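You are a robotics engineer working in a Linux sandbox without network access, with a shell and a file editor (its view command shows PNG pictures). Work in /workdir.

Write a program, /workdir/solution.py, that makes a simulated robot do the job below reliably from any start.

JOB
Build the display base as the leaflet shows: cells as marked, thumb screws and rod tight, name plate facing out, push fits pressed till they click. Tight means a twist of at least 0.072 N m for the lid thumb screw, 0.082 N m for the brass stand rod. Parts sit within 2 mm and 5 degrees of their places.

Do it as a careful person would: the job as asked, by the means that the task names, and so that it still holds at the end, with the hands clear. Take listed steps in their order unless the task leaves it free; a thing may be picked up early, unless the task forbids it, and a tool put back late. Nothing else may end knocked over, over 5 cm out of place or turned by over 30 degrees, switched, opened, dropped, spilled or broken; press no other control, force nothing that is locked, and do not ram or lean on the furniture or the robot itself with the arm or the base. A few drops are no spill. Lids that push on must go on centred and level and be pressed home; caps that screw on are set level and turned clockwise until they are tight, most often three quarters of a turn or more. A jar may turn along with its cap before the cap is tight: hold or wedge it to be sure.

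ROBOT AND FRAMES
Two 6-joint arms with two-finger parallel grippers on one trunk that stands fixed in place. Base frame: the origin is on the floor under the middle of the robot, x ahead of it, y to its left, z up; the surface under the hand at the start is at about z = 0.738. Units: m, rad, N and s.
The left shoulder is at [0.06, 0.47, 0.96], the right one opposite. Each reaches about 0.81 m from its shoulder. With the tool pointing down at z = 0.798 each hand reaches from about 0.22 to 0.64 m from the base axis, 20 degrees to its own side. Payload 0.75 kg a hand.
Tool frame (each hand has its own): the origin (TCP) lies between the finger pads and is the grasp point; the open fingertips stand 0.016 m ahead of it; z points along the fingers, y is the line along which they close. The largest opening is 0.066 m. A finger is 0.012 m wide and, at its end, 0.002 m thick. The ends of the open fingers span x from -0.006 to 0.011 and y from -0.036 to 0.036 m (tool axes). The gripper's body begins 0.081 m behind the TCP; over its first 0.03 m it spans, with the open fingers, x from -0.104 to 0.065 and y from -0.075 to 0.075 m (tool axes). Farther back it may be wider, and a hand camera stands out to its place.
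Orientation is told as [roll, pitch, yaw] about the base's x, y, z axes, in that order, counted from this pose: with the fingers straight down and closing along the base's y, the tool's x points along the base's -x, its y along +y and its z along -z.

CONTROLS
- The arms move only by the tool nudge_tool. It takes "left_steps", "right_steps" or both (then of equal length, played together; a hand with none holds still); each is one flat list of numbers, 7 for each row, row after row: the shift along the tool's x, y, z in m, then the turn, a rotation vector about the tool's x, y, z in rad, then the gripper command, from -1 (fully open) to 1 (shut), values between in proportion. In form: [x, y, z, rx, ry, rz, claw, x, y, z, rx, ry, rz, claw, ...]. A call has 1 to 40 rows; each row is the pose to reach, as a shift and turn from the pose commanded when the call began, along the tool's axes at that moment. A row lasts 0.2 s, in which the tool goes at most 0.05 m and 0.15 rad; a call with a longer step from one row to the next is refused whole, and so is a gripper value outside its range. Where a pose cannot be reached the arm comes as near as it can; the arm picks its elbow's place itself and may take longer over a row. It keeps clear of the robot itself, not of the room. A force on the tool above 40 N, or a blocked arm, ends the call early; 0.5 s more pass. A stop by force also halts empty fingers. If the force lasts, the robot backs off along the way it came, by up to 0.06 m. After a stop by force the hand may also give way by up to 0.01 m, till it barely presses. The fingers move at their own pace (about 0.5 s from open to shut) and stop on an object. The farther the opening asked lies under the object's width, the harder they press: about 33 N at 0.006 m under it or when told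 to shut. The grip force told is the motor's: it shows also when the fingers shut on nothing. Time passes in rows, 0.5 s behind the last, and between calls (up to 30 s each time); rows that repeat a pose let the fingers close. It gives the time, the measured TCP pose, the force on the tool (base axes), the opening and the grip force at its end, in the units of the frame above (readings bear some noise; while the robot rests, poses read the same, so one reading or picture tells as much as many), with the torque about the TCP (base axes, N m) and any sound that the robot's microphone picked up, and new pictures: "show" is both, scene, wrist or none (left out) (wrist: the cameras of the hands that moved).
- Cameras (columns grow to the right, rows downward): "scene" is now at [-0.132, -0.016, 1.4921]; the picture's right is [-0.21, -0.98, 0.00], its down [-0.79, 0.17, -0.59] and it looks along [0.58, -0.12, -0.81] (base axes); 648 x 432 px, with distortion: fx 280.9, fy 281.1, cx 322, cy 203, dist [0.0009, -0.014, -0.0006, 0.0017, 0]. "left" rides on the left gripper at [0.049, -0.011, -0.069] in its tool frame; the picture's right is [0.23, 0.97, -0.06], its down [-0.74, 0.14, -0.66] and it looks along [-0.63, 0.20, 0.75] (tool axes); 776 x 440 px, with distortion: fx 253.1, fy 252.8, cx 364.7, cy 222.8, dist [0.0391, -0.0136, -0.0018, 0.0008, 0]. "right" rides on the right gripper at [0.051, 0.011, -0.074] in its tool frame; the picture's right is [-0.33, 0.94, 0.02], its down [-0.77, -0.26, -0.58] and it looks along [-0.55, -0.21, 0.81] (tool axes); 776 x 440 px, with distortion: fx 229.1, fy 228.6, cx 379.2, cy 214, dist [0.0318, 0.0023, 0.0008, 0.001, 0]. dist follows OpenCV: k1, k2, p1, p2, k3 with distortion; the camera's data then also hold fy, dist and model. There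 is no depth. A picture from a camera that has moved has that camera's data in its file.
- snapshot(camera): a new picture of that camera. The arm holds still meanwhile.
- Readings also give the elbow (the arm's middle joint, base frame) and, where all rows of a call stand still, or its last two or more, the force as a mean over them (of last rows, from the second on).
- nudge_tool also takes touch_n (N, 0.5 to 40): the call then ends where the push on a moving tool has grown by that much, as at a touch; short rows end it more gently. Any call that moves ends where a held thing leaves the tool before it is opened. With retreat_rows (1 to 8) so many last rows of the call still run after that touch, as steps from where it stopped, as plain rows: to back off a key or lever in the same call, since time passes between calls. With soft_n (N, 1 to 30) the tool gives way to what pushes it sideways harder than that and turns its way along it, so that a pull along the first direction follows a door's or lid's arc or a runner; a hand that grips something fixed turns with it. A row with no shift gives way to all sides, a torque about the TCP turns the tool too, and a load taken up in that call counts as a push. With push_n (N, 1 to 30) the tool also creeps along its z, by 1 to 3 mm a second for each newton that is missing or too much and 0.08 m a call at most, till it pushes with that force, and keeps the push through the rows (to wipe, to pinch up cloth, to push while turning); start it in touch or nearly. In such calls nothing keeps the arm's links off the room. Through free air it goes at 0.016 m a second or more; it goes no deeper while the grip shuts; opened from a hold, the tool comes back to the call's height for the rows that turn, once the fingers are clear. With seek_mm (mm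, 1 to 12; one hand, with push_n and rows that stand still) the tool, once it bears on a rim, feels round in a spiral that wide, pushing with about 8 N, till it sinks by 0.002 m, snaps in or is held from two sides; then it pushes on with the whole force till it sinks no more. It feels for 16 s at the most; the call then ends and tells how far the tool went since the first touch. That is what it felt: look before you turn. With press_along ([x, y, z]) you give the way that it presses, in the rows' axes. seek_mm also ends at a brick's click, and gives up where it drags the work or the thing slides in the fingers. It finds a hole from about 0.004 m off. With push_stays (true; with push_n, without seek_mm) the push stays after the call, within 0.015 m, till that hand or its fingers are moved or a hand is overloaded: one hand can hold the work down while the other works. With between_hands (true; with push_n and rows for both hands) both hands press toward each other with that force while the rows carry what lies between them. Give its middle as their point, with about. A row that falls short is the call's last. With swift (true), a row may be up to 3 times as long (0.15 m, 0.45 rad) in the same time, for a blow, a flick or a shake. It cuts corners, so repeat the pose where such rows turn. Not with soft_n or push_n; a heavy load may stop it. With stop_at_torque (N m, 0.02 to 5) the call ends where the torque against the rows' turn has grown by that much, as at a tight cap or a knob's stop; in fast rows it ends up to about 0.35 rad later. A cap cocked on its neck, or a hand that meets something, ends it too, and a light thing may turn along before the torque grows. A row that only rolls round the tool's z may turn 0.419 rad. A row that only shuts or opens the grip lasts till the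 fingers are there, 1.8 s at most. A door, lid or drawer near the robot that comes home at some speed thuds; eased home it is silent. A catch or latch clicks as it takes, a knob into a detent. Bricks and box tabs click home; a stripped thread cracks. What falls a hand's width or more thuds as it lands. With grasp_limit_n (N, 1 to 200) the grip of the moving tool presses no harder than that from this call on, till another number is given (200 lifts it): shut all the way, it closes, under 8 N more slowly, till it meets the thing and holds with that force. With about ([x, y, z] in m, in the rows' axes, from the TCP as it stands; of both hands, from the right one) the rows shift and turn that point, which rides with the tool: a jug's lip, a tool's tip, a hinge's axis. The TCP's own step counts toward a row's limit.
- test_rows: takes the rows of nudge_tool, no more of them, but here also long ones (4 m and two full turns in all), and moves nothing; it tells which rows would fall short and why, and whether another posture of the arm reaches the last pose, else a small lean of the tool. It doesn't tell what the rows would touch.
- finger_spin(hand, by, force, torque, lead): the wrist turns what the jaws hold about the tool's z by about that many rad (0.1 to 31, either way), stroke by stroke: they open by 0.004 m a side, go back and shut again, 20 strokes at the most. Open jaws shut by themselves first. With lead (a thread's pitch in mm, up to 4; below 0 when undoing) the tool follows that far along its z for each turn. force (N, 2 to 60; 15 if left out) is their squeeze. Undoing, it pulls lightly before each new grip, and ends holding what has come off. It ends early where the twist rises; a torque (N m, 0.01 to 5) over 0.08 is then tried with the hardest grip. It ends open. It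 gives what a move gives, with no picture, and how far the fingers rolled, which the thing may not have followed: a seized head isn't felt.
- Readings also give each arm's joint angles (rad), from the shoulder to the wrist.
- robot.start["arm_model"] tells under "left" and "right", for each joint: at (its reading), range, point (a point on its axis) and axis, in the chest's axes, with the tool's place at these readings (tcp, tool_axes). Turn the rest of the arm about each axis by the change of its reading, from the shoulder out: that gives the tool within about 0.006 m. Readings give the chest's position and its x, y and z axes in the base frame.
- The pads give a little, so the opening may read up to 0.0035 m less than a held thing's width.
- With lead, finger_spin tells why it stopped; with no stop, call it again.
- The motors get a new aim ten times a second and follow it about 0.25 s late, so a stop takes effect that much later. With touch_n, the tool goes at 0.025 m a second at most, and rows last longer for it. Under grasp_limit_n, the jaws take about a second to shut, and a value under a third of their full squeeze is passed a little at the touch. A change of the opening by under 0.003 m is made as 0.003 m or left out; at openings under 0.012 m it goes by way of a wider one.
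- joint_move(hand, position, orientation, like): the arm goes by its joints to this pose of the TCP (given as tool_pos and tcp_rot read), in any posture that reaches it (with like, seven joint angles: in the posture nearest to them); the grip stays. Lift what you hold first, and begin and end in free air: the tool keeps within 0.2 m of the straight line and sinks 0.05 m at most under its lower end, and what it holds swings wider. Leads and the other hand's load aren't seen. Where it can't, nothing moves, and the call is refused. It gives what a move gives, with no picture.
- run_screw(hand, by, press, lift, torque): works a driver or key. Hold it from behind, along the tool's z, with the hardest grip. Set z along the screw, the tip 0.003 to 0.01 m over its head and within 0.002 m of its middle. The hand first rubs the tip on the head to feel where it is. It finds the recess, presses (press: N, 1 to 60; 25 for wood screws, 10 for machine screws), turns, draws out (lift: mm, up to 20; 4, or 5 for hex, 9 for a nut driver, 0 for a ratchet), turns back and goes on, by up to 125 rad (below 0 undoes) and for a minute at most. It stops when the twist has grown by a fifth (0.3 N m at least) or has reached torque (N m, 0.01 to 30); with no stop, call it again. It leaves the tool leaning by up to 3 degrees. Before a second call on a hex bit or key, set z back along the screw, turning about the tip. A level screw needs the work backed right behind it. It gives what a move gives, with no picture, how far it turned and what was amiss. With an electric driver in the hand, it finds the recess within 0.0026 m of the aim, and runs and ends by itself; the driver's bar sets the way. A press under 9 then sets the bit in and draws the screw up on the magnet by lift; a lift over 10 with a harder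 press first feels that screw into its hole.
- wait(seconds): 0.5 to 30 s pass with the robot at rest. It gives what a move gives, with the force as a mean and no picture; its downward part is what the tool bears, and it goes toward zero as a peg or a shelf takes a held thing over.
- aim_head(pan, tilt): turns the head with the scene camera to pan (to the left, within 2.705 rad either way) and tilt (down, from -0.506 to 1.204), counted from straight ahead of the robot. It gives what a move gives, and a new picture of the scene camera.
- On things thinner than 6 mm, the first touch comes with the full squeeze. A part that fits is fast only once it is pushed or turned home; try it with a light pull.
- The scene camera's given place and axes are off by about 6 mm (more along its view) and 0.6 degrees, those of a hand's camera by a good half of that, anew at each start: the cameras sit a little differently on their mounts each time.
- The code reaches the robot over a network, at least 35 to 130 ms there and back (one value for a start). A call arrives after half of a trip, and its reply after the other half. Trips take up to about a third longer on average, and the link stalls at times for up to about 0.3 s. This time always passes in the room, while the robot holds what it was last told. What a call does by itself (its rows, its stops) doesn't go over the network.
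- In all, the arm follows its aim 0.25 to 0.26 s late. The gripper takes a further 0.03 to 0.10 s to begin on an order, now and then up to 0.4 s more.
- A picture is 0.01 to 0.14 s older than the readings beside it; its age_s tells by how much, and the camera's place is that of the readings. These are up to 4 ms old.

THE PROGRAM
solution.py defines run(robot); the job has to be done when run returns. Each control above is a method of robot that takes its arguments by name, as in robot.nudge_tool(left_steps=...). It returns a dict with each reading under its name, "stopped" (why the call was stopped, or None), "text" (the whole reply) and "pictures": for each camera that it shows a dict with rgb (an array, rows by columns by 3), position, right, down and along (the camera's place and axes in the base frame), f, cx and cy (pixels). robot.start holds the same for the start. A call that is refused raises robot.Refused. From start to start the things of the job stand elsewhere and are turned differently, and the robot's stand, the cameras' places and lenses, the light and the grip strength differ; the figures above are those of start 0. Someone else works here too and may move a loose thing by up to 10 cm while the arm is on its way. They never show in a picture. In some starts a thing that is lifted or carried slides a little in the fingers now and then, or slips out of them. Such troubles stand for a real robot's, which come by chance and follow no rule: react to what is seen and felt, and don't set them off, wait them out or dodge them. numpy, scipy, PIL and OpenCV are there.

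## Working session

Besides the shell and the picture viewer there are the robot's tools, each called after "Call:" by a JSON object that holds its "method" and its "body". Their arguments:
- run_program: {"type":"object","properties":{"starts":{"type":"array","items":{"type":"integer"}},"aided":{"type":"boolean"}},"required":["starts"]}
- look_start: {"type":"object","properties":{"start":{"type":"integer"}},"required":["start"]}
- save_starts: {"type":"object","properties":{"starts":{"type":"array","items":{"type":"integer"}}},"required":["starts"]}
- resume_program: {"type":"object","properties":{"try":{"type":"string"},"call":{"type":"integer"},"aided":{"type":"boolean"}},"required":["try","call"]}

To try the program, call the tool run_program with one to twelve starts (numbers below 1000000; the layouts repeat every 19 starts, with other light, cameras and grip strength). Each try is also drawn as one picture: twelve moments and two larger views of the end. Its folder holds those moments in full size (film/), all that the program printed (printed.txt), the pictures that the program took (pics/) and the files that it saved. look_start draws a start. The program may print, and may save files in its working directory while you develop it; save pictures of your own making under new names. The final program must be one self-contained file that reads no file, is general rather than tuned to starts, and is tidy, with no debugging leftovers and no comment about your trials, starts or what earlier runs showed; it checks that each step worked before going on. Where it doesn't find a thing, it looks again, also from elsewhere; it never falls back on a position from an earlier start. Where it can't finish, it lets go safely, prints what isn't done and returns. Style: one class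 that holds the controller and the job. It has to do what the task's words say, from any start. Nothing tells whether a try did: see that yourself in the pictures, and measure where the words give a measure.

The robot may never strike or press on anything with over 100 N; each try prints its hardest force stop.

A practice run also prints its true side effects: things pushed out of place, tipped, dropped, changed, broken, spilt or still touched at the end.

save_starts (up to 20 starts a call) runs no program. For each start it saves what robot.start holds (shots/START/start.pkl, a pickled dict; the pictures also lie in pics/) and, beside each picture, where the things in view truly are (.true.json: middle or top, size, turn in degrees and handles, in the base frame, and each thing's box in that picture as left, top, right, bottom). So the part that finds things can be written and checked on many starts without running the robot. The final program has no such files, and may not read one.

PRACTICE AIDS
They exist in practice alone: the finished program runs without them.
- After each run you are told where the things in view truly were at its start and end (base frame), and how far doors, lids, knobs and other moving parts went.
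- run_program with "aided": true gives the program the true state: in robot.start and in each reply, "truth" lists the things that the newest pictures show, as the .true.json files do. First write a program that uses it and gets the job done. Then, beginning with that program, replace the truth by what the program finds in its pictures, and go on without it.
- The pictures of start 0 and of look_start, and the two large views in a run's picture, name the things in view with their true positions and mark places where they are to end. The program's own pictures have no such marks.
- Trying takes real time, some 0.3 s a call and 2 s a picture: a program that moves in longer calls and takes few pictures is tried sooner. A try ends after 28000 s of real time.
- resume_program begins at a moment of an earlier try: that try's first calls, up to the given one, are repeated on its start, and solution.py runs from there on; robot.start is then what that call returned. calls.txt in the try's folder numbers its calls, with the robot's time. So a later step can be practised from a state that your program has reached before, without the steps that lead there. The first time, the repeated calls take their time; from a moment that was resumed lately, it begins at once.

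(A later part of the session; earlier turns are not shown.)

```bash
cd /workdir; cat src/c_models.py
```

```text
# ---------------------------------------------------------------- the kit, in mm before its scale
# The kit's frame: origin under the box's middle, x to the right, y away from the robot, z up.

BAYS = (-28, 0, 28)
TABLE_LEVEL = -9
RACK_HOLES = ((150, -106.3), (150, -58.1))
ROD_STAND = (-345.1, 48.8)


def finger_shapes(side):
    """One finger in the tool's axes, with the inner edge of its tip at y = 0."""
    cuts = [(15.2, -0.9, 8.5, 0, 2), (-40.8, -22.3, 21.2, 5.6, 22), (-54, -27, 30, 7, 27), (-86, -21, 25, 10, 27)]
    shapes = []
    for front, back in zip(cuts, cuts[1:]):
        shape = block("finger", (0, 1), (0, 1), (0, 1), sharp=not shapes)
        shape.corners = np.array([(cut[1 + i], side * cut[3 + j], cut[0])
                                  for i in (0, 1) for j in (0, 1) for cut in (back, front)], float)
        shapes.append(shape)
    return shapes


FINGERS = {side: solid(finger_shapes(side), 1) for side in (-1, 1)}
HAND_BODY = solid([block("finger", (-24, 24), (-75, 75), (-100, -73)), block("finger", (38, 70), (-40, 40), (-100, -64)),
                   block("finger", (-104, 45), (-30, 30), (-140, -92)), block("finger", (-35, 35), (-35, 35), (-230, -100))], 1)
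TIP = np.array([3.8, 0, 16.2]) * MM


def fingers_at(T, width):
    return [(model, T @ pose(p=(0, side * width / 2, 0))) for side, model in FINGERS.items()]


def hand_at(T, width):
    """All of a hand that can touch; the pads stand a millimetre beyond the fingers that are seen."""
    return fingers_at(T @ pose(p=MM * UP), width) + [(HAND_BODY, T)]


def slotted(stuff, x, y, length, width, zs):
    """A block with a slot for the name plate."""
    return [block("black", span(x, 63), span(y, 3.8), paint(zs[1])),
            *(block(stuff, span(x, length), (y + k * 1.9, y + k * width / 2), zs) for k in (-1, 1)),
            *(block(stuff, (x + k * 31.5, x + k * length / 2), span(y, 3.8), zs) for k in (-1, 1))]


def box_shapes():
    shapes = [block("pine", (-95, 95), (-60, 60), (0, 8), sharp=False),
              block("brass", (-7, 7), (-7, 7), (8, 29)), drum("black", 0, 0, 3, paint(29)),
              block("holder", (-71, -13), (-42, 42), (8, 12))]
    for k in (-1, 1):
        shapes += [block("pine", (-95, 95), (55 * k, 60 * k), (0, 34)),
                   block("pine", (90 * k, 95 * k), (-55, 55), (0, 34)),
                   block("pine", (74 * k, 90 * k), (-8, 8), (8, 29)), drum("black", 82 * k, 0, 2.45, paint(29)),
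                   block("pine", (80 * k, 90 * k), (45, 55), (8, 29)),
                   block("pine", (80 * k, 90 * k), (-55, -45), (8, 29)),
                   drum("white", 41 - 19 * k, 32 * k, 3, (8, 14)),
                   drum("grey", 41 + 19 * k, 32 * k, 4.5, (8, 14)),
                   drum("grey", 41 + 19 * k, 32 * k, 2, (14, 20), sharp=False)]
    for y in BAYS:
        shapes += [block("unknown", (-16.2, -13.2), span(y, 12), (12, 20.7)),
                   block("unknown", (-70.8, -67.8), span(y, 12), (12, 20.7)),
                   block("holder", (-45, -39), span(y - 8.7, 2.4), (12, 17), sharp=False),
                   block("holder", (-45, -39), span(y + 8.7, 2.4), (12, 17), sharp=False)]
    return shapes


def mat_shapes():
    shapes = [block("mat", (-400, 400), (-170, 130), (TABLE_LEVEL, 0)),
              block("table", (-600, 600), (-220, 400), (-60, TABLE_LEVEL), sharp=False),
              block("beech", (138, 162), (-120.3, -44.1), (0, 14)),
              *slotted("beech", 245, -120, 72, 12, (0, 8.3)),
              block("beech", span(ROD_STAND[0], 30), span(ROD_STAND[1], 30), (0, 26.7))]
    shapes += [drum("black", x, y, 2.65, paint(14)) for x, y in RACK_HOLES]
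    shapes += [block("beech", (-210, -181.3), span(y + k * 7.2, 3.8), (0, 2.4)) for y in (-23.3, -69.2, -115) for k in (-1, 1)]
    shapes += [block("beech", (-320.4, -280.6), span(y, 6), (0, 8)) for y in (-102, -48.3)]
    return shapes


PART_SHAPES = {
    "cell": [drum("blue", 0, 0, 6.93, (-24.5, 9.8)), drum("copper", 0, 0, 6.93, (9.8, 23.6)),
             drum("steel", 0, 0, 2.5, (23.8, 25), sharp=False)],
    "board": [block("green", (-26, 26), (-38, 38), (0, 2)),
              drum("unknown", -19, -32, 2.3, paint(2)), drum("unknown", 19, 32, 2.1, paint(2)),
              block("steel", (-3.9, 13.9), (-24.9, -7.1), (2, 12)), drum("steel", 5, -16, 2.6, (12, 32)),
              block("black", (-15, 9), (12, 24), (2, 3.3)), block("brass", (-10, 4), (17, 19), (3.3, 8.9)),
              block("black", (14, 22), (-2, 8), (2, 3.4)), drum("black", -17, -10, 2.9, (2, 8.6))],
    "flasher": [block("red", (-13, 13), (-7, 7), (0, 9.9)), block("black", (-6, 6), (-3, 3), (9.9, 10.6))],
    "lid": [block("walnut", (-89.6, 89.6), (-54.6, 54.6), (0, 5)),
            drum("brass", 0, 0, 12.9, (5, 17.9)), drum("black", 0, 0, 3.1, paint(17.9)),
            drum("black", -52, 32, 3.6, (5, 13)), drum("black", 52, 32, 3.6, (5, 13)),
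            drum("unknown", -82, 0, 2.5, paint(5)), drum("unknown", 82, 0, 2.5, paint(5)),
            drum("unknown", 46, -16, 4, paint(5)),
            *slotted("walnut", -37, -40, 70, 10, (5, 13))],
    "screw": [drum("brass", 0, 0, 2.3, (0, 12)), drum("brass", 0, 0, 4.6, (12, 16.2)), drum("brass", 0, 0, 7.9, (16.2, 24))],
    "lamp": [drum("chrome", 0, 0, 9, (0, 17), sharp=False), drum("steel", 0, 0, 9, paint(17)),
             drum("white", 0, 0, 6.6, (17, 18), sharp=False), drum("white", 0, 0, 4.5, (18, 20), sharp=False)],
    "cap": [drum("black", 0, 0, 10, (0, 14)), drum("grey", 0, 0, 7.1, (14, 15.2))],
    "plate": [block("brass", (-31, 31), (-1.5, 1.5), (0, 24))],
    "rod": [drum("brass", 0, 0, 2.5, (0, 24.6)), drum("brass", 0, 0, 5.9, (24.6, 124.5)),
            drum("brass", 0, 0, 3.6, (124.5, 133.6))],
    "mount": [drum("grey", 0, 0, 10.3, (0, 16)), drum("grey", 0, 0, 16, (16, 19)), drum("brass", 0, 0, 2.9, (19, 26.5))],
}
COUNTS = {**dict.fromkeys(PART_SHAPES, 1), "cell": 3, "screw": 2, "lamp": 2}
# By which colours a loose part is first noticed, and at which heights they show.
MAIN_COLOURS = {"lid": (["walnut"], (5, 12)), "board": (["green"], (3, 11)), "mount": (["grey"], (12, 19)),
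                "rod": (["brass"], (6, 50, 80)), "cell": (["blue", "copper"], (7, 14)), "flasher": (["red"], (6, 13)),
                "cap": (["black", "grey"], (5, 13)), "lamp": (["white"], (10, 17, 22)), "screw": (["brass"], (8, 15)),
                "plate": (["brass"], (3, 10, 18))}
# In how many turns about its z axis a part looks and fits the same.
ROUND = 24
SYMMETRY = {**dict.fromkeys(PART_SHAPES, ROUND), "board": 1, "flasher": 2, "lid": 1, "plate": 1}
# Where a part is gripped: the point, the closing directions about z (degrees), its width, how far the tips pass it.
GRIPS = {
    "cell": [((0, 0, z), (0,), 14, (4.5, 3)) for z in (-11, 11, 0)],
    "board": [((5, -16, 7), (0, 90, 180, 270), 17.8, (3.5, 2, 0.5))],
    "flasher": [((0, 0, 5), (0,), 14, (3.5, 2, 0.5)), ((0, 0, 5), (90,), 26, (3.5, 2, 0.5))],
    "lid": [((0, 0, 11.5), range(0, 360, 15), 25.8, (5, 3, 1.5))],
    "screw": [((0, 0, 20), (0,), 15.8, (5, 3.5))],
    "lamp": [((0, 0, 10), (0,), 18, (6, 3.5))],
    "cap": [((0, 0, 8), (0,), 20, (5, 3))],
    "plate": [((x, 0, 18), (0, 180), 3, (6.5, 4)) for x in (0, -14, 14)],
    "rod": [((0, 0, z), (0,), 11.8, (9, 3.5)) for z in (80, 110)],
    "mount": [((0, 0, 17.5), (0,), 32, (6, 3.5))],
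}
# Further grips, only good for getting a part out of a cramped place.
SPARE_GRIPS = {
    "cell": [((0, 0, z), (0,), 14, (3, 1.5)) for z in (-5, 5, -17, 17, -22, 21)],
    "board": [((5, -16, 22), range(0, 360, 30), 5.2, (6, 2))],
    "flasher": [((x, 0, 6), (0,), 14, (3, 1, -0.5)) for x in (0, -6, 6, -11, 11)],
    "screw": [((0, 0, z), (0,), width, (3, 1.5)) for z, width in ((17, 15.8), (23, 15.8), (4, 4.6))],
    "lamp": [((0, 0, 13), (0,), 18, (3, 1))],
    "cap": [((0, 0, 11), (0,), 20, (3, 1))],
    "plate": [((x, 0, 18), (0, 180), 3, (4, 0)) for x in (-26, 26)],
    "rod": [((0, 0, z), (0,), 11.8, (4, 2)) for z in (45, 70)],
    "mount": [((0, 0, 23), (0,), 5.8, (3, 1.5)), ((0, 0, 7), (0,), 20.6, (4, 2))],
}
# Where the fingertips press a part home, in the same form.
PRESSES = {
    "cell": [((-6.9, 0, 0), (0,), 4, (0,))],
    "board": [((5, -16, 32), range(0, 360, 30), 0, (0,))],
    "flasher": [((0, 0, 10.6), range(0, 180, 30), 0, (0,))],
    "lamp": [((0, 0, 18), (0,), 10, (0,))],
    "cap": [((0, 0, 15.2), (0,), 4, (0,))],
    "plate": [((0, 0, 24), (60, 90, 120, 240, 270, 300), 20, (0,))],
    "mount": [((0, 0, 19), (0,), 12, (0,))],
}
# At which heights a threaded part can be turned, its width there and the most turns that it may take.
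THREADS = {"screw": ((20.5,), 15.8, 9), "rod": ((108, 85, 62), 11.8, 12)}
# How a part goes in: how far above its place it first touches, below which height it has found its way,
# how far it leans to feel for that (degrees) and how hard it is pressed while it is still held (N).
FITS = {kind: Record(rim=rim * MM, inside=inside * MM, lean=lean * DEG, force=force) for kind, rim, inside, lean, force in (
    ("cell", 8.7, 6.5, 0, 8), ("board", 6, 3.5, 0, 31), ("flasher", 5.5, 2, 0, 31), ("lid", 16.5, 2, 0, 8),
    ("screw", 12.3, 9, 12, 0), ("lamp", 7.7, 5.3, 0, 14), ("cap", 10, 7, 0, 14), ("plate", 7.7, 5.3, 0, 31),
    ("rod", 24, 14, 6, 0), ("mount", 8.8, 6.3, 0, 14))}
# The leaflet's steps: the part, what it goes on and its place there.
STEPS = [Record(kind=kind, support=support, place=place) for kind, support, place in (
    *(("cell", "box", pose(ry(math.pi / 2), (-42, y, 19))) for y in BAYS),
    ("board", "box", pose(p=(41, 0, 14))),
    ("flasher", "board", pose(p=(-3, 18, 3.3))),
    ("lid", "box", pose(p=(0, 0, 29))),
    *(("screw", "lid", pose(p=(x, 0, -7.5))) for x in (82, -82)),
    *(("lamp", "lid", pose(p=(x, 32, 5))) for x in (-52, 52)),
    ("cap", "board", pose(p=(5, -16, 22))),
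    ("plate", "lid", pose(p=(-37, -40, 5))),
    ("rod", "lid", pose(p=(0, 0, -6.7))),
    ("mount", "rod", pose(p=(0, 0, 124.5))))]
# The turns that lay a part on the faces on which it can rest, the usual one first.
UPRIGHT, ON_SIDE, ON_HEAD = np.eye(3), ry(math.pi / 2), ry(math.pi)
FACES = {"cell": [ON_SIDE], "board": [UPRIGHT], "lid": [UPRIGHT], "rod": [UPRIGHT, ON_SIDE],
         "flasher": [UPRIGHT, rx(math.pi / 2), ON_HEAD], "plate": [UPRIGHT, rx(math.pi / 2)],
         "screw": [ON_SIDE, ON_HEAD], "lamp": [UPRIGHT, ON_SIDE], "cap": [UPRIGHT, ON_SIDE, ON_HEAD],
         "mount": [UPRIGHT, ry(70 * DEG), ry(150 * DEG)]}


def rest_poses(kind, model, face, turns):
    """The poses of a part that rests on one face on the level 0, with its middle over the origin."""
    upright = abs(face[2, 2]) > 0.99
    T = pose(face, -face @ model.middle)
    T = shifted(T, -apply(T, model.frame)[:, 2].min() * UP)
    return [pose(rz(2 * math.pi * k / turns)) @ T for k in range(max(turns // SYMMETRY[kind], 1) if upright else turns)]
```

```bash
cd /workdir; cat src/m_motion.py
```

```text
# ---------------------------------------------------------------- the controller

DROOP = np.array([0, 2.6, 2.3, 12, 5, 0]) / 1000
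FRICTION = np.array([2.7, 3.4, 7, 2.5, 2.6, 3.6]) / 1000
LOAD_FRICTION = np.array([0, 1.45, 0, 2.7, 3.6, 0]) / 1000
OPENING = 0.066
STIFFNESS = np.array([130.0, 265, 227, 78, 44, 10])
PARK = {"left": (0.24, 0.55, 1.03), "right": (0.24, -0.62, 1.03)}
# What is learnt of an arm: its base (shift, turn), joint zeros, sag, camera mount (shift, turn) and the kit's scale.
ERROR_SIZES = np.r_[[12 * MM] * 3, 0.1 * DEG, 0.1 * DEG, 0.8 * DEG, np.array([1.5, 0.7, 0.7, 3, 2, 3]) * DEG,
                    0, 0.0005, 0.0015, 0.005, 0.005, 0, [5 * MM] * 3, [0.5 * DEG] * 3, 0.015]


class Setback(Exception):
    """A step did not work out."""


class Builder:
    """The controller and the job. All poses are in the frame of the kit unless they are named as read."""

    def __init__(self, robot):
        self.robot = robot
        self.arms = {hand: Record(hand=hand, claw=-1.0, load=None, errors=np.zeros(len(ERROR_SIZES)),
                                  sizes=ERROR_SIZES.copy(), sightings=[], doubt=np.diag(ERROR_SIZES),
                                  fix=np.eye(4), trim=np.zeros((3, 6)), parked=False, astray=False) for hand in HANDS}
        self.parts, self.furniture, self.in_work = [], [], None
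        self.take(robot.start)

    # ------------------------------------------------------------ readings

    def take(self, reply):
        for arm in self.arms.values():
            arm.read = read_pose(reply, arm.hand)
            arm.q = joints_for(arm.hand, arm.read)
            arm.width = reply[arm.hand + "_width"]
            arm.wrench = np.r_[reply[arm.hand + "_wrist_force"], reply[arm.hand + "_moment"]]
        return self.listen(reply)

    def listen(self, reply):
        """Notes which push fit has clicked home or come off again: that of the part in work, or else the one next to it."""
        work, heard = self.in_work, " ".join(re.findall(r"^heard.*", reply.get("text", ""), re.MULTILINE))
        for sound in re.findall("snap|click|pop", heard):
            parts = [part for part in self.parts
                     if part.kind in PRESSES and (part.step or part is work) and part.fast == (sound == "pop")]
            gaps = [-1 if part is work else gap_between([(work.model, work.pose)], [(part.model, part.pose)], 1) for part in parts]
            if parts:
                parts[np.argmin(gaps)].fast = sound != "pop"
        return reply

    def base(self, errors):
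        """The robot's base frame, as seen from the kit."""
        return stepped(np.eye(4), errors[:6]) @ inv(self.kit)

    def tool(self, arm, q=None, errors=None):
        """Where the tool truly is when the joints read q."""
        q, errors = arm.q if q is None else q, arm.errors if errors is None else errors
        return arm.fix @ self.base(errors) @ forward(arm.hand, q + errors[6:12] + errors[12:18] * weight_torques(q))

    def joints(self, arm, T):
        """The readings at which the tool truly is at T, or None where it can't get."""
        q = joints_for(arm.hand, inv(arm.fix @ self.base(arm.errors)) @ T)
        if q is None:
            return None
        q = q - arm.errors[6:12]
        q = q - arm.errors[12:18] * weight_torques(q)
        q[5] = wrap(q[5])
        return q if (q > JOINT_LOW).all() and (q < JOINT_HIGH).all() else None

    def mount(self, arm, errors=None):
        """The hand camera's pose in the tool's frame."""
        return stepped(arm.mount, (arm.errors if errors is None else errors)[18:24])

    # ------------------------------------------------------------ moving

    def jump(self, arm, T):
        """Moves in free air to a pose as read; afterwards the commanded pose is known."""
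        orientation = Rotation.from_matrix(T[:3, :3] @ POINTING_DOWN).as_euler("xyz")
        self.take(self.robot.joint_move(hand=arm.hand, position=T[:3, 3].tolist(), orientation=orientation.tolist()))
        arm.aim, arm.astray = joints_for(arm.hand, T), False

    def send(self, arm, aims, swift=False):
        """Commands joint angles one after the other, in as many rows and calls as it takes."""
        rows = [arm.aim]
        for aim in aims:
            step = step_between(forward(arm.hand, rows[-1]), forward(arm.hand, aim))
            count = int(max(norm(step[:3]) / 0.045, norm(step[3:]) / (0.42 if swift else 0.14))) + 1
            rows += list(np.linspace(rows[-1], aim, count + 1)[1:])
        for first in range(1, len(rows), 40):
            back = inv(forward(arm.hand, arm.aim))
            steps = [np.r_[step_between(np.eye(4), back @ forward(arm.hand, row)), arm.claw] for row in rows[first:first + 40]]
            reply = self.take(self.robot.nudge_tool(**{arm.hand + "_steps": np.ravel(steps).tolist()}, swift=swift))
            arm.aim = rows[first:first + 40][-1]
            if reply["stopped"]:
                arm.aim = self.resting_aim(arm.q) - arm.wrench @ arm_frames(arm.hand, arm.q)[1] / STIFFNESS
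                arm.astray = True
                raise Setback(f"the {arm.hand} arm was stopped: {reply['stopped']}")

    def resting_aim(self, q, way=0):
        """The command that holds the joints at q, on the verge of moving in the given directions."""
        torques = weight_torques(q)
        return q - DROOP * torques + way * (FRICTION + LOAD_FRICTION * abs(torques))

    def follow(self, arm, path, free=True, swift=False):
        """Leads the joints along a path, the commands running ahead by the friction last felt in free air."""
        start, aims, joints = arm.q, [], np.arange(6)
        arm.trim *= np.exp(-abs(path[-1] - start) / 0.05)
        for before, q in zip([start, *path], path):
            moving = (abs(path[-1] - start) > 0.0003) | (abs(q - before) > 0.0003)
            way = np.sign(q - before).astype(int) * moving
            aims.append(self.resting_aim(q, way) + arm.trim[way, joints])
        self.send(arm, aims + aims[-1:], swift)
        if free:
            arm.trim[way, joints] += 0.7 * abs(way) * np.clip(path[-1] - arm.q, -0.008, 0.008)

    def bear(self, arm, path, forces, point=TIP, swift=False):
        """Leads the joints along a path while a point of the tool bears on the work with the given forces (N)."""
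        if any(q is None for q in path):
            raise Setback(f"the {arm.hand} arm can't reach that far")
        aims = []
        for before, q, force in zip([path[0], *path], path, np.array(forces) @ self.base(arm.errors)[:3, :3]):
            T, jacobian = arm_frames(arm.hand, q + arm.errors[6:12])
            torques = np.r_[force, np.cross(T[:3, :3] @ point, force)] @ jacobian
            aims.append(self.resting_aim(q, np.sign(q - before) * (abs(q - before) > 0.002)) + torques / STIFFNESS)
        self.send(arm, aims + aims[-1:], swift)

    def press(self, arm, forces):
        """Leans straight down on what the hand touches, with one force after the other (N)."""
        self.bear(arm, [arm.q] * len(forces), -np.outer(forces, UP))

    def eased(self, arm, corners, speed=0.04):
        """Rows along a line of joint angles, starting and ending gently; speed is in m a row."""
        corners = np.array(corners)
        lengths = [max(norm(step[:3]), 0.3 * norm(step[3:]), 1e-6)
                   for step in (arm_frames(arm.hand, (a + b) / 2)[1] @ (b - a) for a, b in zip(corners, corners[1:]))]
        marks = np.r_[0, np.cumsum(lengths)]
        left, rows = 0.0, []
        while left < marks[-1]:
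            rows.append([np.interp(marks[-1] - left, marks, joint) for joint in corners.T])
            left += min(speed, 0.0015 + 0.7 * left, 0.004 + 0.5 * (marks[-1] - left))
        return list(np.array(rows[::-1]))

    def line(self, arm, A, B):
        """Joint angles along the straight way from one pose of the tool to another, or None."""
        step = step_between(A, B)
        count = int(max(norm(step[:3]) / 0.01, norm(step[3:]) / 0.1)) + 1
        path = [self.joints(arm, stepped(A, step * k / count)) for k in range(1, count + 1)]
        if any(q is None for q in path) or abs(np.diff(path, axis=0)).max(initial=0) > 1:
            return None
        return path

    def slide(self, arm, T, speed=0.02, **options):
        """Moves the tool straight to a pose nearby."""
        path = self.line(arm, self.tool(arm), T)
        if path is None or abs(path[0] - arm.q).max() > 1:
            raise Setback(f"the {arm.hand} arm can't reach that far")
        self.follow(arm, self.eased(arm, [arm.q, *path], speed), **options)

    def settle(self, arm, T, point, tolerance, tries):
        """Brings a point of the tool over its place at T; small misses are left to the wrist, which sticks least."""
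        lever = pose(p=point)
        for _ in range(tries):
            now = self.tool(arm) @ lever
            miss = step_between(now, T @ lever)
            if norm(miss[:3]) > 2.5 * MM or norm(miss[3:]) > 1.2 * DEG:
                self.slide(arm, T)
            elif norm(miss[:2]) > tolerance:
                slopes = np.array([step_between(now, self.tool(arm, arm.q + 0.001 * joint) @ lever) for joint in np.eye(6)[3:]])
                weights = np.array([1, 1, 0.1, 0.02, 0.02, 0.04])
                change = 0.001 * np.linalg.lstsq((slopes * weights).T, miss * weights, rcond=None)[0]
                self.follow(arm, [arm.q + np.r_[0, 0, 0, change]])
            else:
                return

    # ------------------------------------------------------------ keeping clear

    def scenery(self, *without):
        """All that stands on the table, as (model, pose) pairs."""
        held = [arm.load for arm in self.arms.values()]
        return [(thing.model, thing.pose) for thing in (self.mat, self.box, *self.parts)
                if not any(thing is other for other in (*without, *held))]

    def clearance(self, arm, T, limit):
        """How near the hand and its load come to anything, with the tool at T."""
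        movers = hand_at(T, arm.width)
        if arm.load:
            movers.append((arm.load.model, T @ arm.load.in_hand))
        return gap_between(movers, self.scenery() + self.furniture, limit)

    def raised(self, arm, T, height):
        """Joint angles along a way from T up to a height, drawn in toward the shoulder where the arm is too short."""
        rise = max(height - T[2, 3], 0)
        inward = unit((apply(self.base(arm.errors), SHOULDER[arm.hand]) - T[:3, 3]) * (1, 1, 0))
        for pull in (0, 0.2, 0.5, -0.4):
            path = self.line(arm, T, shifted(T, rise * (UP + pull * inward))) if rise else []
            if path is not None:
                return path
        return None

    def travel(self, arm, T):
        """Takes the tool to a pose in free air, over whatever stands between."""
        if arm.astray and self.clearance(arm, self.tool(arm), 0.02) > 0.015:
            self.jump(arm, forward(arm.hand, self.resting_aim(arm.q)))
        if norm(self.tool(arm)[:3, 3] - T[:3, 3]) > 0.1:
            arm.fix = np.eye(4)
        goal, here = self.joints(arm, T), self.tool(arm)
        if goal is None:
            raise Setback(f"the {arm.hand} arm can't reach that far")
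        enough = min(self.clearance(arm, end, 0.025) for end in (here, T)) - 2 * MM
        routes = []
        for height in (0, 0.09, 0.13, 0.17, 0.22, 0.27, 0.33):
            up, down = self.raised(arm, here, height), self.raised(arm, T, height)
            if up is None or down is None:
                continue
            up, down = [arm.q, *up], [*down[::-1], goal]
            across = np.linspace(up[-1], down[0], int(abs((up[-1] - down[0]) * (3, 3, 3, 1.5, 1.5, 0.7)).max() / 0.1) + 3)
            gap = min(self.clearance(arm, self.tool(arm, q), 0.025) for q in [*up[::2], *across, *down[::2]])
            routes.append((gap, [*up, *across[1:-1], *down]))
            if gap >= enough:
                break
        gap, route = max(routes, key=lambda route: route[0])
        if gap < min(enough, 6 * MM):
            raise Setback(f"the {arm.hand} arm finds no free way")
        arm.parked = False
        self.follow(arm, self.eased(arm, route))

    def park(self, arm):
        if not arm.parked:
            self.travel(arm, inv(self.kit) @ pose(POINTING_DOWN, PARK[arm.hand]))
            arm.parked = True

    def call_up(self, arm):
        """Gives the table to one arm."""
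        for other in self.arms.values():
            if other is not arm:
                self.park(other)
        return arm
```

```bash
cd /workdir; cat src/d_vision.py src/e_find.py
```

```text
# ---------------------------------------------------------------- fitting models to pictures

def make_view(picture):
    """A picture freed of its distortion, with its lens, the camera's pose and the things that cover part of it."""
    K = np.array([[picture["f"], 0, picture["cx"]], [0, picture.get("fy", picture["f"]), picture["cy"]], [0, 0, 1]])
    rgb = np.asarray(picture["rgb"], np.float32)
    rows, columns = rgb.shape[:2]
    u, v = cv2.initUndistortRectifyMap(K, np.array(picture.get("dist", np.zeros(5)), float), None, K,
                                       (columns, rows), cv2.CV_32FC1)
    valid = (u > 2) & (u < columns - 3) & (v > 2) & (v < rows - 3)
    valid[[0, 1, -2, -1]] = valid[:, [0, 1, -2, -1]] = False
    axes = Rotation.from_matrix(np.c_[picture["right"], picture["down"], picture["along"]]).as_matrix()
    rgb = cv2.GaussianBlur(cv2.remap(rgb, u, v, cv2.INTER_LINEAR, borderMode=cv2.BORDER_REPLICATE), (0, 0), 0.6)
    return Record(rgb=rgb, log=np.log(rgb + 12), valid=valid, f=np.diag(K)[:2], centre=K[:2, 2],
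                  pose=pose(axes, picture["position"]), cover=[], shows_box=False)


def project(view, points):
    seen = apply(inv(view.pose), points)
    return seen[..., :2] / np.maximum(seen[..., 2:], 1e-4) * view.f + view.centre


def rays_through(view, pixels):
    flat = (np.asarray(pixels, float) - view.centre) / view.f
    return unit(np.concatenate([flat, np.ones_like(flat[..., :1])], -1)) @ view.pose[:3, :3].T


def at_pixels(image, pixels):
    rows, columns = image.shape[:2]
    index = (np.clip(pixels[..., 1] + 0.5, 0, rows - 1).astype(np.int32) * columns
             + np.clip(pixels[..., 0] + 0.5, 0, columns - 1).astype(np.int32))
    return image.reshape(rows * columns, *image.shape[2:]).take(index, axis=0)


def between_pixels(image, pixels):
    return cv2.remap(image, pixels.astype(np.float32), None, cv2.INTER_LINEAR, borderMode=cv2.BORDER_REPLICATE)


def subset(record, chosen):
    return Record(**{name: value[chosen] for name, value in vars(record).items()})


def visible_edges(view, things, others=(), spacing=5.0):
    """Points on those edges of the things that the camera should see, with the change of colour across each."""
    eye, pixel = view.pose[:3, 3], 1 / view.f[0]
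    parts = []
    for number, (model, T) in enumerate(things):
        points, tangents, shapes = outline(model, apply(inv(T), eye), spacing * pixel)
        parts.append((apply(T, points), tangents @ T[:3, :3].T, shapes, np.full(len(shapes), number)))
    e = Record(**dict(zip(("point", "tangent", "shape", "thing"), map(np.concatenate, zip(*parts)))))
    e.pixel = project(view, e.point)
    e = subset(e, at_pixels(view.valid, e.pixel))
    ray, far = unit(e.point - eye), norm(e.point - eye)
    side = unit(np.cross(e.tangent, ray))
    along = unit(project(view, e.point + 1e-5 * e.tangent) - e.pixel)
    e.normal = along[:, ::-1] * (1, -1)
    gain = ((project(view, e.point + side * (far * pixel)[:, None]) - e.pixel) * e.normal).sum(1)
    offsets = np.array([-1.8, -0.25, 0.25, 1.8])[:, None, None] * side * (pixel / (gain + 1e-9))[:, None]
    hits = cast([*things, *others, *view.cover], eye, unit(ray + offsets).reshape(-1, 3))
    depth, stuff, face, thing, shape = (a.reshape(4, -1) for a in hits)
    slack = 0.3 * MM + 1.5 * far * pixel
    own = (thing == e.thing) & ((abs(depth - far) < slack) | (shape == e.shape))
    free = depth > far - np.array([8, 1, 1, 8])[:, None] * slack
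    differs = (stuff[1] != stuff[2]) | (face[1] != face[2]) | (abs(depth[1] - depth[2]) > 3 * MM + 2 * slack)
    shown = own[1:3].any(0) & free[1:3].any(0) & (free | own).all(0) & differs
    e.alone = (stuff[0] == stuff[1]) & (stuff[2] == stuff[3]) & (face[0] == face[1]) & (face[2] == face[3])
    e.stuff = stuff[1:3].T
    change = TINTS[stuff[2]] - TINTS[stuff[1]]
    mirrors = (VARIETY[stuff, 0] >= 0.5) | ((stuff == STUFF["brass"]) & (face == 5))
    known = ~mirrors[1:3].any(0) & (norm(change) > 0.75)
    e.change = unit(change) * known[:, None]
    masked = (stuff[1] == stuff[2]) & (stuff[0] != stuff[3])
    thin = (stuff[1] != stuff[2]) & (stuff[0] == stuff[3])
    return subset(e, shown & ~masked & ~thin)


def edge_strength(difference, change):
    """How much (0 to 1) steps in log colour look like the edges expected; change is zero where any step will do."""
    signed = np.einsum("...k,...k->...", difference, change)
    square = np.where(change.any(-1), np.maximum(signed, 0) ** 2 * 0.25,
                      np.einsum("...k,...k->...", difference, difference))
    return square / (square + np.float32(0.012))


def pixel_flow(view, points, pivot):
    """How the pixels of points move with a shift and a turn about pivot: n by 2 by 6."""
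    seen = apply(inv(view.pose), points)
    axes = view.pose[:3, :3].T
    shift = (axes[:2] - (seen[:, :2] / seen[:, 2:])[..., None] * axes[2]) * (view.f / seen[:, 2:])[..., None]
    return np.concatenate([shift, np.cross((points - pivot)[:, None], shift)], -1)


def rough_step(seen):
    """Searches the whole range of doubt for the best overlay; the flows are pixels for each standard deviation."""
    random = np.random.default_rng(0)
    chosen = [random.permutation(len(flow))[:200 // len(seen)] for _, _, flow in seen]
    seen = [(view, subset(edges, some), flow[some]) for (view, edges, flow), some in zip(seen, chosen)]
    across = np.concatenate([np.einsum("nk,nkp->np", e.normal, flow) for _, e, flow in seen])
    power, axes = np.linalg.eigh(across.T @ across / len(across))
    pixels = np.sqrt(np.maximum(power, 1e-9))
    guesses = random.normal(size=(1200, len(power))) * 1.2
    guesses[0] = 0
    for width, keep in ((max(3.0, pixels.max() / 2.5), 40), (max(2.5, pixels.max() / 4), 25), (2.0, 12), (1.5, 1)):
        score = -0.003 * (guesses ** 2).sum(1)
        for view, e, flow in seen:
            spots = (e.pixel + (guesses @ flow.reshape(-1, len(power)).T).reshape(len(guesses), -1, 2)).astype(np.float32)
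            arm = (width * e.normal).astype(np.float32)
            steps = (at_pixels(view.log, spots + arm) - at_pixels(view.log, spots - arm)) * np.float32(width ** -0.7)
            score += edge_strength(steps, e.change.astype(np.float32)).sum(1) / len(across)
        best = guesses[np.argsort(-score)[:keep]]
        jitter = (random.normal(size=(500, len(power))) * np.minimum(0.5 * width / pixels, 0.7)) @ axes.T
        guesses = np.r_[best, best[random.integers(keep, size=500)] + jitter * random.uniform(0.2, 1, (500, 1))]
    return best[0]


def edge_candidates(view, edges, reach):
    """The three best edges within reach (pixels) across each edge point: their offsets and strengths."""
    ticks = np.arange(-reach - 2, reach + 3)
    line = edges.pixel[:, None] + ticks[:, None] * edges.normal[:, None]
    along = (edges.normal[:, ::-1] * (1, -1))[:, None]
    profile = sum(between_pixels(view.rgb, line + k * along) for k in (-1.3, 0, 1.3)) / 3 + 12
    slope = norm(profile[:, 2:] - profile[:, :-2])
    strength = edge_strength(np.log(profile[:, 3:-1] / profile[:, 1:-3]), edges.change[:, None])
    before, here, after = slope[:, :-2], slope[:, 1:-1], slope[:, 2:]
    strength *= (here >= before) & (here > after) & (here > 4)
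    offset = ticks[2:-2] + np.clip(0.5 * (after - before) / np.maximum(2 * here - before - after, 1e-6), -0.5, 0.5)
    best = np.argsort(-strength, axis=1)[:, :3]
    return np.take_along_axis(offset, best, 1), np.take_along_axis(strength, best, 1)


def fit(views, things, others, pivot, doubt, spacing=4.0, search=True):
    """Finds the common move of the things that lays their edges on those of the pictures.

    The columns of doubt are the moves (shift, turn about pivot) of one standard deviation each; the search
    over their whole range uses the first five views. Gives the move as a pose, the share of edges met, their
    number and the covariance left.
    """
    size = doubt.shape[1]
    state, weight = np.zeros(size), np.eye(size)
    result = Record(move=np.eye(4), share=0.0, count=0, covariance=doubt @ doubt.T, surprise=0.0)
    for reach, blurs in ((0, ()), (6, (3.0, 2.2, 1.6, 1.2)), (3, (1.2, 0.9, 0.7, 0.7)))[0 if search else 1:]:
        placed = [(model, result.move @ T) for model, T in things]
        seen = [(view, visible_edges(view, placed, others, spacing)) for view in (views if reach else views[:5])]
        seen = [(view, edges, pixel_flow(view, edges.point, apply(result.move, pivot)) @ doubt)
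                for view, edges in seen if len(edges.pixel) >= 6]
        if not seen:
            result.share = 0.0
            return result
        if not reach:
            state = rough_step(seen)
        else:
            rows = [(np.einsum("nk,nkp->np", edges.normal, flow), edges.alone, *edge_candidates(view, edges, reach))
                    for view, edges, flow in seen]
            across, alone, offsets, strengths = map(np.concatenate, zip(*rows))
            offsets += (across @ state)[:, None]
            for blur in blurs:
                misses = offsets - (across @ state)[:, None]
                belief = strengths * np.exp(-0.5 * (misses / blur) ** 2)
                belief *= (np.where(alone, 1, 0.3) / (belief.sum(1) + 0.25) / (1.5 * blur) ** 2)[:, None]
                weight = (across.T * belief.sum(1)) @ across + np.eye(size)
                state = state + np.linalg.solve(weight, across.T @ (belief * misses).sum(1) - state)
            met = ((abs(offsets - (across @ state)[:, None]) < 1.2) * np.minimum(2.5 * strengths, 1)).max(1)
            result.share, result.count = met.mean(), len(met)
        result.move = stepped(pose(p=pivot), doubt @ state) @ pose(p=-pivot)
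    result.covariance, result.surprise = doubt @ np.linalg.inv(weight) @ doubt.T, float(norm(state))
    return result


def spread(shift, angle, axes=np.eye(3)):
    """Doubt of so many mm along and degrees about the given axes."""
    doubt = np.zeros((6, 6))
    doubt[:3, :3], doubt[3:, 3:] = axes[:3, :3] * np.multiply(shift, MM), axes[:3, :3] * np.multiply(angle, DEG)
    return doubt


# ---------------------------------------------------------------- finding things

def plan_view(view, xs, ys, z, pitch):
    """The picture as a map of the level z: the places of its cells, their pixels and their colours."""
    x, y = np.meshgrid(np.arange(*xs, pitch), np.arange(*ys, pitch))
    places = np.stack([x, y, np.full_like(x, z)], -1)
    pixels = project(view, places)
    return places, pixels, between_pixels(view.rgb, pixels)


def moved_view(view, T):
    return Record(**{**vars(view), "pose": T @ view.pose})


def find_kit(view):
    """Finds the bright oblong mat with the box from the head: the kit's pose, its scale and the share of edges met."""
    level, scale, pitch = 0.747, 0.96, 4 * MM
    size = np.array([800, 300]) * scale * MM / pitch
    guesses = []
    for yaw in np.arange(-130, -49, 2) * DEG:
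        places, _, rgb = plan_view(moved_view(view, pose(rz(-yaw))), (-0.9, 0.9), (0, 0.9), level, pitch)
        red = np.log(rgb[..., 0] + 12)
        inner, edge, outer = (cv2.boxFilter(red, -1, tuple((size + ring).astype(int) | 1), normalize=False)
                              for ring in (-14, 0, 14))
        score = (edge - inner) / (size.prod() - (size - 14).prod()) - (outer - edge) / ((size + 14).prod() - size.prod())
        guesses.append((score.max(), yaw, places.reshape(-1, 3)[score.argmax()]))
    _, yaw, middle = max(guesses, key=lambda guess: guess[0])
    kit = pose(rz(yaw)) @ pose(p=middle + (0, 20 * MM, 0))
    models = solid(box_shapes(), scale), solid(mat_shapes(), scale)
    eye = view.pose[:3, 3]
    for rough in (1, 0.4):
        doubt = np.c_[spread((10, 6, 0), (0.4, 0.4, 1.5), kit), np.r_[0.025 * (kit[:3, 3] - eye), 0, 0, 0]]
        result = fit([view], [(model, kit) for model in models], [], kit[:3, 3], rough * doubt, 3)
        kit = result.move @ kit
    stretch = (eye[2] - level) / (eye[2] - kit[2, 3])
    return pose(rz(math.atan2(kit[1, 0], kit[0, 0])), eye + stretch * (kit[:3, 3] - eye)), scale * stretch, result.share


def find_leaflet(view):
    """The leaflet that leans back behind the mat, as a list of obstacles."""
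    places, _, rgb = plan_view(view, (-0.4, 0.36), (-0.1, 0.42), TABLE_LEVEL * MM, 4 * MM)
    red = rgb[..., 0]
    bright = (red > 0.7 * np.median(red[places[..., 1] < 0.1])) & (places[..., 1] > 0.145)
    bright = ndimage.binary_opening(ndimage.binary_closing(bright, np.ones((1, 25))), np.ones((2, 15)))
    if not bright.any():
        return []
    low, high = places[bright].min(0), places[bright].max(0)
    board = solid([block("white", (low[0] / MM - 20, high[0] / MM + 20), (0, 60), (0, 330))], 1)
    return [(board, pose(rx(-33 * DEG), (0, low[1], low[2])))]


def ground(things, places):
    """The height of the things' top under each place."""
    sky = np.array([0, 0, 8.0])
    rays = unit(places.reshape(-1, 3) - sky)
    depth = cast(things, sky, rays)[0]
    return np.maximum(sky[2] + depth * rays[:, 2], TABLE_LEVEL * MM).reshape(places.shape[:-1])


def expect(view, things):
    """Notes in a view which stuff each pixel would show with only these things there, and how it would look."""
    rows, columns = view.valid.shape
    view.grid = np.stack(np.meshgrid(np.arange(0.0, columns, 2), np.arange(0.0, rows, 2)), -1)
    hits = cast([*things, *view.cover], view.pose[:3, 3], rays_through(view, view.grid.reshape(-1, 2)))
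    view.depth, view.stuff = (a.reshape(view.grid.shape[:2]) for a in hits[:2])
    view.depth[ndimage.binary_dilation(view.stuff == STUFF["finger"], iterations=5) | ~view.valid[::2, ::2]] = 0
    view.tints = TINTS.astype(np.float32)
    for name, affected in (("mat", slice(None)), ("table", STUFF["table"])):
        sample = view.log[::2, ::2][(view.stuff == STUFF[name]) & (view.depth > 0) & (view.depth < 0.45)]
        if len(sample) > 200:
            view.tints[affected] += np.median(sample, 0) - view.tints[STUFF[name]]


def expect_too(view, model, T):
    """Adds one more thing to what a view is expected to show."""
    frame = project(view, apply(T, model.frame))
    near = ((view.grid >= frame.min(0)) & (view.grid <= frame.max(0))).all(-1)
    depth, stuff = cast([(model, T)], view.pose[:3, 3], rays_through(view, view.grid[near]))[:2]
    view.stuff[near] = np.where(depth < view.depth[near], stuff, view.stuff[near])
    view.depth[near] = np.minimum(depth, view.depth[near])


def likeness(view, colours, stuff):
    """The log likelihood that log colours belong to a stuff."""
    red, green, blue = np.moveaxis(np.maximum(colours, colours[..., 1:2] - 1.1) - view.tints[stuff], -1, 0)
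    odd = (np.stack([green, red - green, blue - green], -1) / VARIETY[stuff]) ** 2
    return -4 * np.log1p(odd.sum(-1) / 5) - np.log(VARIETY[stuff]).sum(-1)


def evidence(view, pixels, stuffs):
    """How much (-1 to 1) pixels speak for the likeliest of some stuffs rather than for what is expected there."""
    colours = at_pixels(view.log, pixels)
    best = np.max([likeness(view, colours, stuff) for stuff in stuffs], 0)
    rival = np.maximum(likeness(view, colours, at_pixels(view.stuff, pixels / 2)), 0)
    return np.tanh((best - rival) / 3)


def in_sight(view, points, pixels):
    return at_pixels(view.depth, pixels / 2) > norm(points - view.pose[:3, 3]) - 4 * MM


def colour_match(views, model, T):
    """How much (-1 to 1) the pictures' colours speak for a part at the pose T."""
    marks = [np.zeros(3)]
    for view in views:
        frame = project(view, apply(T, model.frame))
        pixels = np.stack(np.meshgrid(*np.linspace(frame.min(0), frame.max(0), 26).T), -1).reshape(-1, 2)
        depth, stuff = cast([(model, T)], view.pose[:3, 3], rays_through(view, pixels))[:2]
        shown = (depth < at_pixels(view.depth, pixels / 2) + 2 * MM) & (stuff != STUFF["unknown"])
        marks.append(evidence(view, pixels[shown], [stuff[shown]]))
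    return np.concatenate(marks).mean()


def coloured_spots(views, kind, model, things):
    """The places just above the known things at which all pictures show a part's main colour."""
    pitch, size = 3 * MM, np.sort(model.high - model.low)
    x, y = np.meshgrid(np.arange(-0.53, 0.53, pitch), np.arange(-0.23, 0.26, pitch))
    floor = np.stack([x, y, np.minimum(ground(things, np.stack([x, y, 0 * x], -1)), 0.04)], -1)
    floor[..., 2] = ndimage.grey_opening(floor[..., 2], 13)
    points = floor + np.array(MAIN_COLOURS[kind][1])[:, None, None, None] * MM * UP
    total, count = np.zeros((2, *points.shape[:-1]), np.float32)
    for view in views:
        close = norm(floor[..., :2] - view.pose[:2, 3]) < 1.3 * view.pose[2, 3]
        pixels = project(view, points[:, close])
        seen = in_sight(view, points[:, close], pixels)
        total[:, close] += seen * at_pixels(view.marks, pixels / 2)
        count[:, close] += seen
    sure = np.maximum(total / (count + 0.4), 0).max(0)
    too_wide = ndimage.uniform_filter(sure, int((2 * size[1] + 0.02) / pitch)) > 0.45
    sure *= ~ndimage.maximum_filter(too_wide, int((2 * size[1] + 0.05) / pitch))
    blobs = ndimage.gaussian_filter(sure, 0.22 * size[1] / pitch) - ndimage.gaussian_filter(sure, size[1] / pitch)
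    peaks = (blobs == ndimage.maximum_filter(blobs, 9)) & (blobs > 0.02)
    return floor[peaks][np.argsort(-blobs[peaks])[:10]]


def rough_pose(views, poses, model, body, spot, slack):
    """The pose near a spot in which points of a part cover the most pixels of their colour; slack lets it rise and lean."""
    random = np.random.default_rng(int(10 * slack))
    extent = norm(np.ptp(apply(poses[0], model.frame), axis=0)[:2])
    sizes = np.array([0.17 * extent, 0.17 * extent, 5 * MM * slack, 5 * DEG * slack, 5 * DEG * slack, 15 * DEG])
    poses = np.array(poses) @ pose(p=model.middle)
    guesses = np.c_[random.normal(size=(1200, 6)), random.integers(len(poses), size=1200)]
    for jitter, keep in ((0.6, 25), (0.35, 12), (0.2, 8), (0.1, 5), (0, 1)):
        T = poses[guesses[:, 6].astype(int)]
        T[:, :3, :3] = Rotation.from_rotvec(guesses[:, 3:6] * sizes[3:]).as_matrix() @ T[:, :3, :3]
        T[:, :3, 3] += spot + guesses[:, :3] * sizes[:3]
        points = (body - model.middle) @ T[:, :3, :3].transpose(0, 2, 1) + T[:, None, :3, 3]
        score = sum(at_pixels(view.marks, project(view, points) / 2).mean(1) for view in views) / len(views)
        best = np.argsort(0.004 * (guesses[:, 2:5] ** 2).sum(1) - score)[:keep]
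        guesses = np.r_[guesses[best], guesses[random.choice(best, 300)] + random.normal(size=(300, 7)) * np.r_[[jitter] * 6, 0]]
    return T[best[0]] @ pose(p=-model.middle), score[best[0]]


def part_at(views, kind, model, things, spot):
    """The best pose for a part near a spot, scored by its edges, its colours and whether it rests on something."""
    body = np.concatenate([wire_frame(shape) for shape in PART_SHAPES[kind] if shape.stuff in MAIN_COLOURS[kind][0]])
    body = (body.mean(0) + (body - body.mean(0)) * np.random.default_rng(0).uniform(0.7, 1, (len(body), 1))) * model.unit
    body = np.random.default_rng(0).permutation(body)[:70]
    best = Record(score=0.0, pose=None)
    for slack, (number, face) in itertools.product((0.2, 1.0, 0.7), enumerate(FACES[kind])):
        guess, hint = rough_pose(views, rest_poses(kind, model, face, 24), model, body, spot, slack)
        middle = apply(guess, model.middle)
        doubt = spread((2.5, 2.5, 3.5 * slack), (6 * slack, 6 * slack, 5))
        for yaw in () if hint < -0.2 else (0,) if SYMMETRY[kind] > 1 and abs(face[2, 2]) > 0.99 else (0, math.pi):
            T = pose(turn(yaw * guess[:3, :3] @ face[2]), middle) @ pose(p=-middle) @ guess
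            for rough in (1, 0.4):
                result = fit(views, [(model, T)], things, middle, rough * doubt, 2.5)
                T = result.move @ T
                if result.share < 0.35:
                    break
            else:
                gap = 0 if kind == "rod" else gap_between([(model, T)], things, 0.01)
                match = colour_match(views, model, T)
                score = result.share + 0.5 * min(match, 0.55) - 0.1 * bool(number) - 0.06 * max(abs(gap) / MM - 1.2, 0)
                if score > best.score + 0.02:
                    best = Record(score=score, pose=T, info=(hint, number, result.share, match, gap / MM))
        if best.score > 1.08 or (slack == 1 and number == len(FACES[kind]) - 1 and best.score < 0.3):
            break
    return best


def find_parts(views, kind, model, things, wanted):
    """Up to so many loose parts of one kind among the things that the views expect, the surest first."""
    for view in views:
        view.marks = evidence(view, view.grid, [STUFF[name] for name in MAIN_COLOURS[kind][0]]) * (view.depth > 0)
        if kind == "plate":
            view.marks = (view.marks + 2 * ndimage.maximum_filter(view.marks, 3)) / 3
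    chosen = []
    for spot in coloured_spots(views, kind, model, things):
        above = spot + MAIN_COLOURS[kind][1][-1] * MM * UP
        near = sorted((view for view in views if in_sight(view, above, project(view, above))),
                      key=lambda view: norm(view.pose[:3, 3] - spot))[:7]
        find = near and part_at(near, kind, model, things, spot)
        if find and find.score:
            rivals = [other for other in chosen if gap_between([(model, find.pose)], [(model, other.pose)], MM) < -1.2 * MM
                      or norm(apply(find.pose, model.middle) - apply(other.pose, model.middle)) < 0.01]
            if all(find.score > other.score for other in rivals):
                chosen = [other for other in chosen if not any(other is rival for rival in rivals)] + [find]
        if sum(find.score > 1 for find in chosen) >= wanted:
            break
    return sorted(chosen, key=lambda find: -find.score)


SURVEY_SPOTS = ((60, -20), (20, 100), (30, -120), (190, -110), (330, -110), (420, -20), (320, 80), (170, 90), (80, 0))
```

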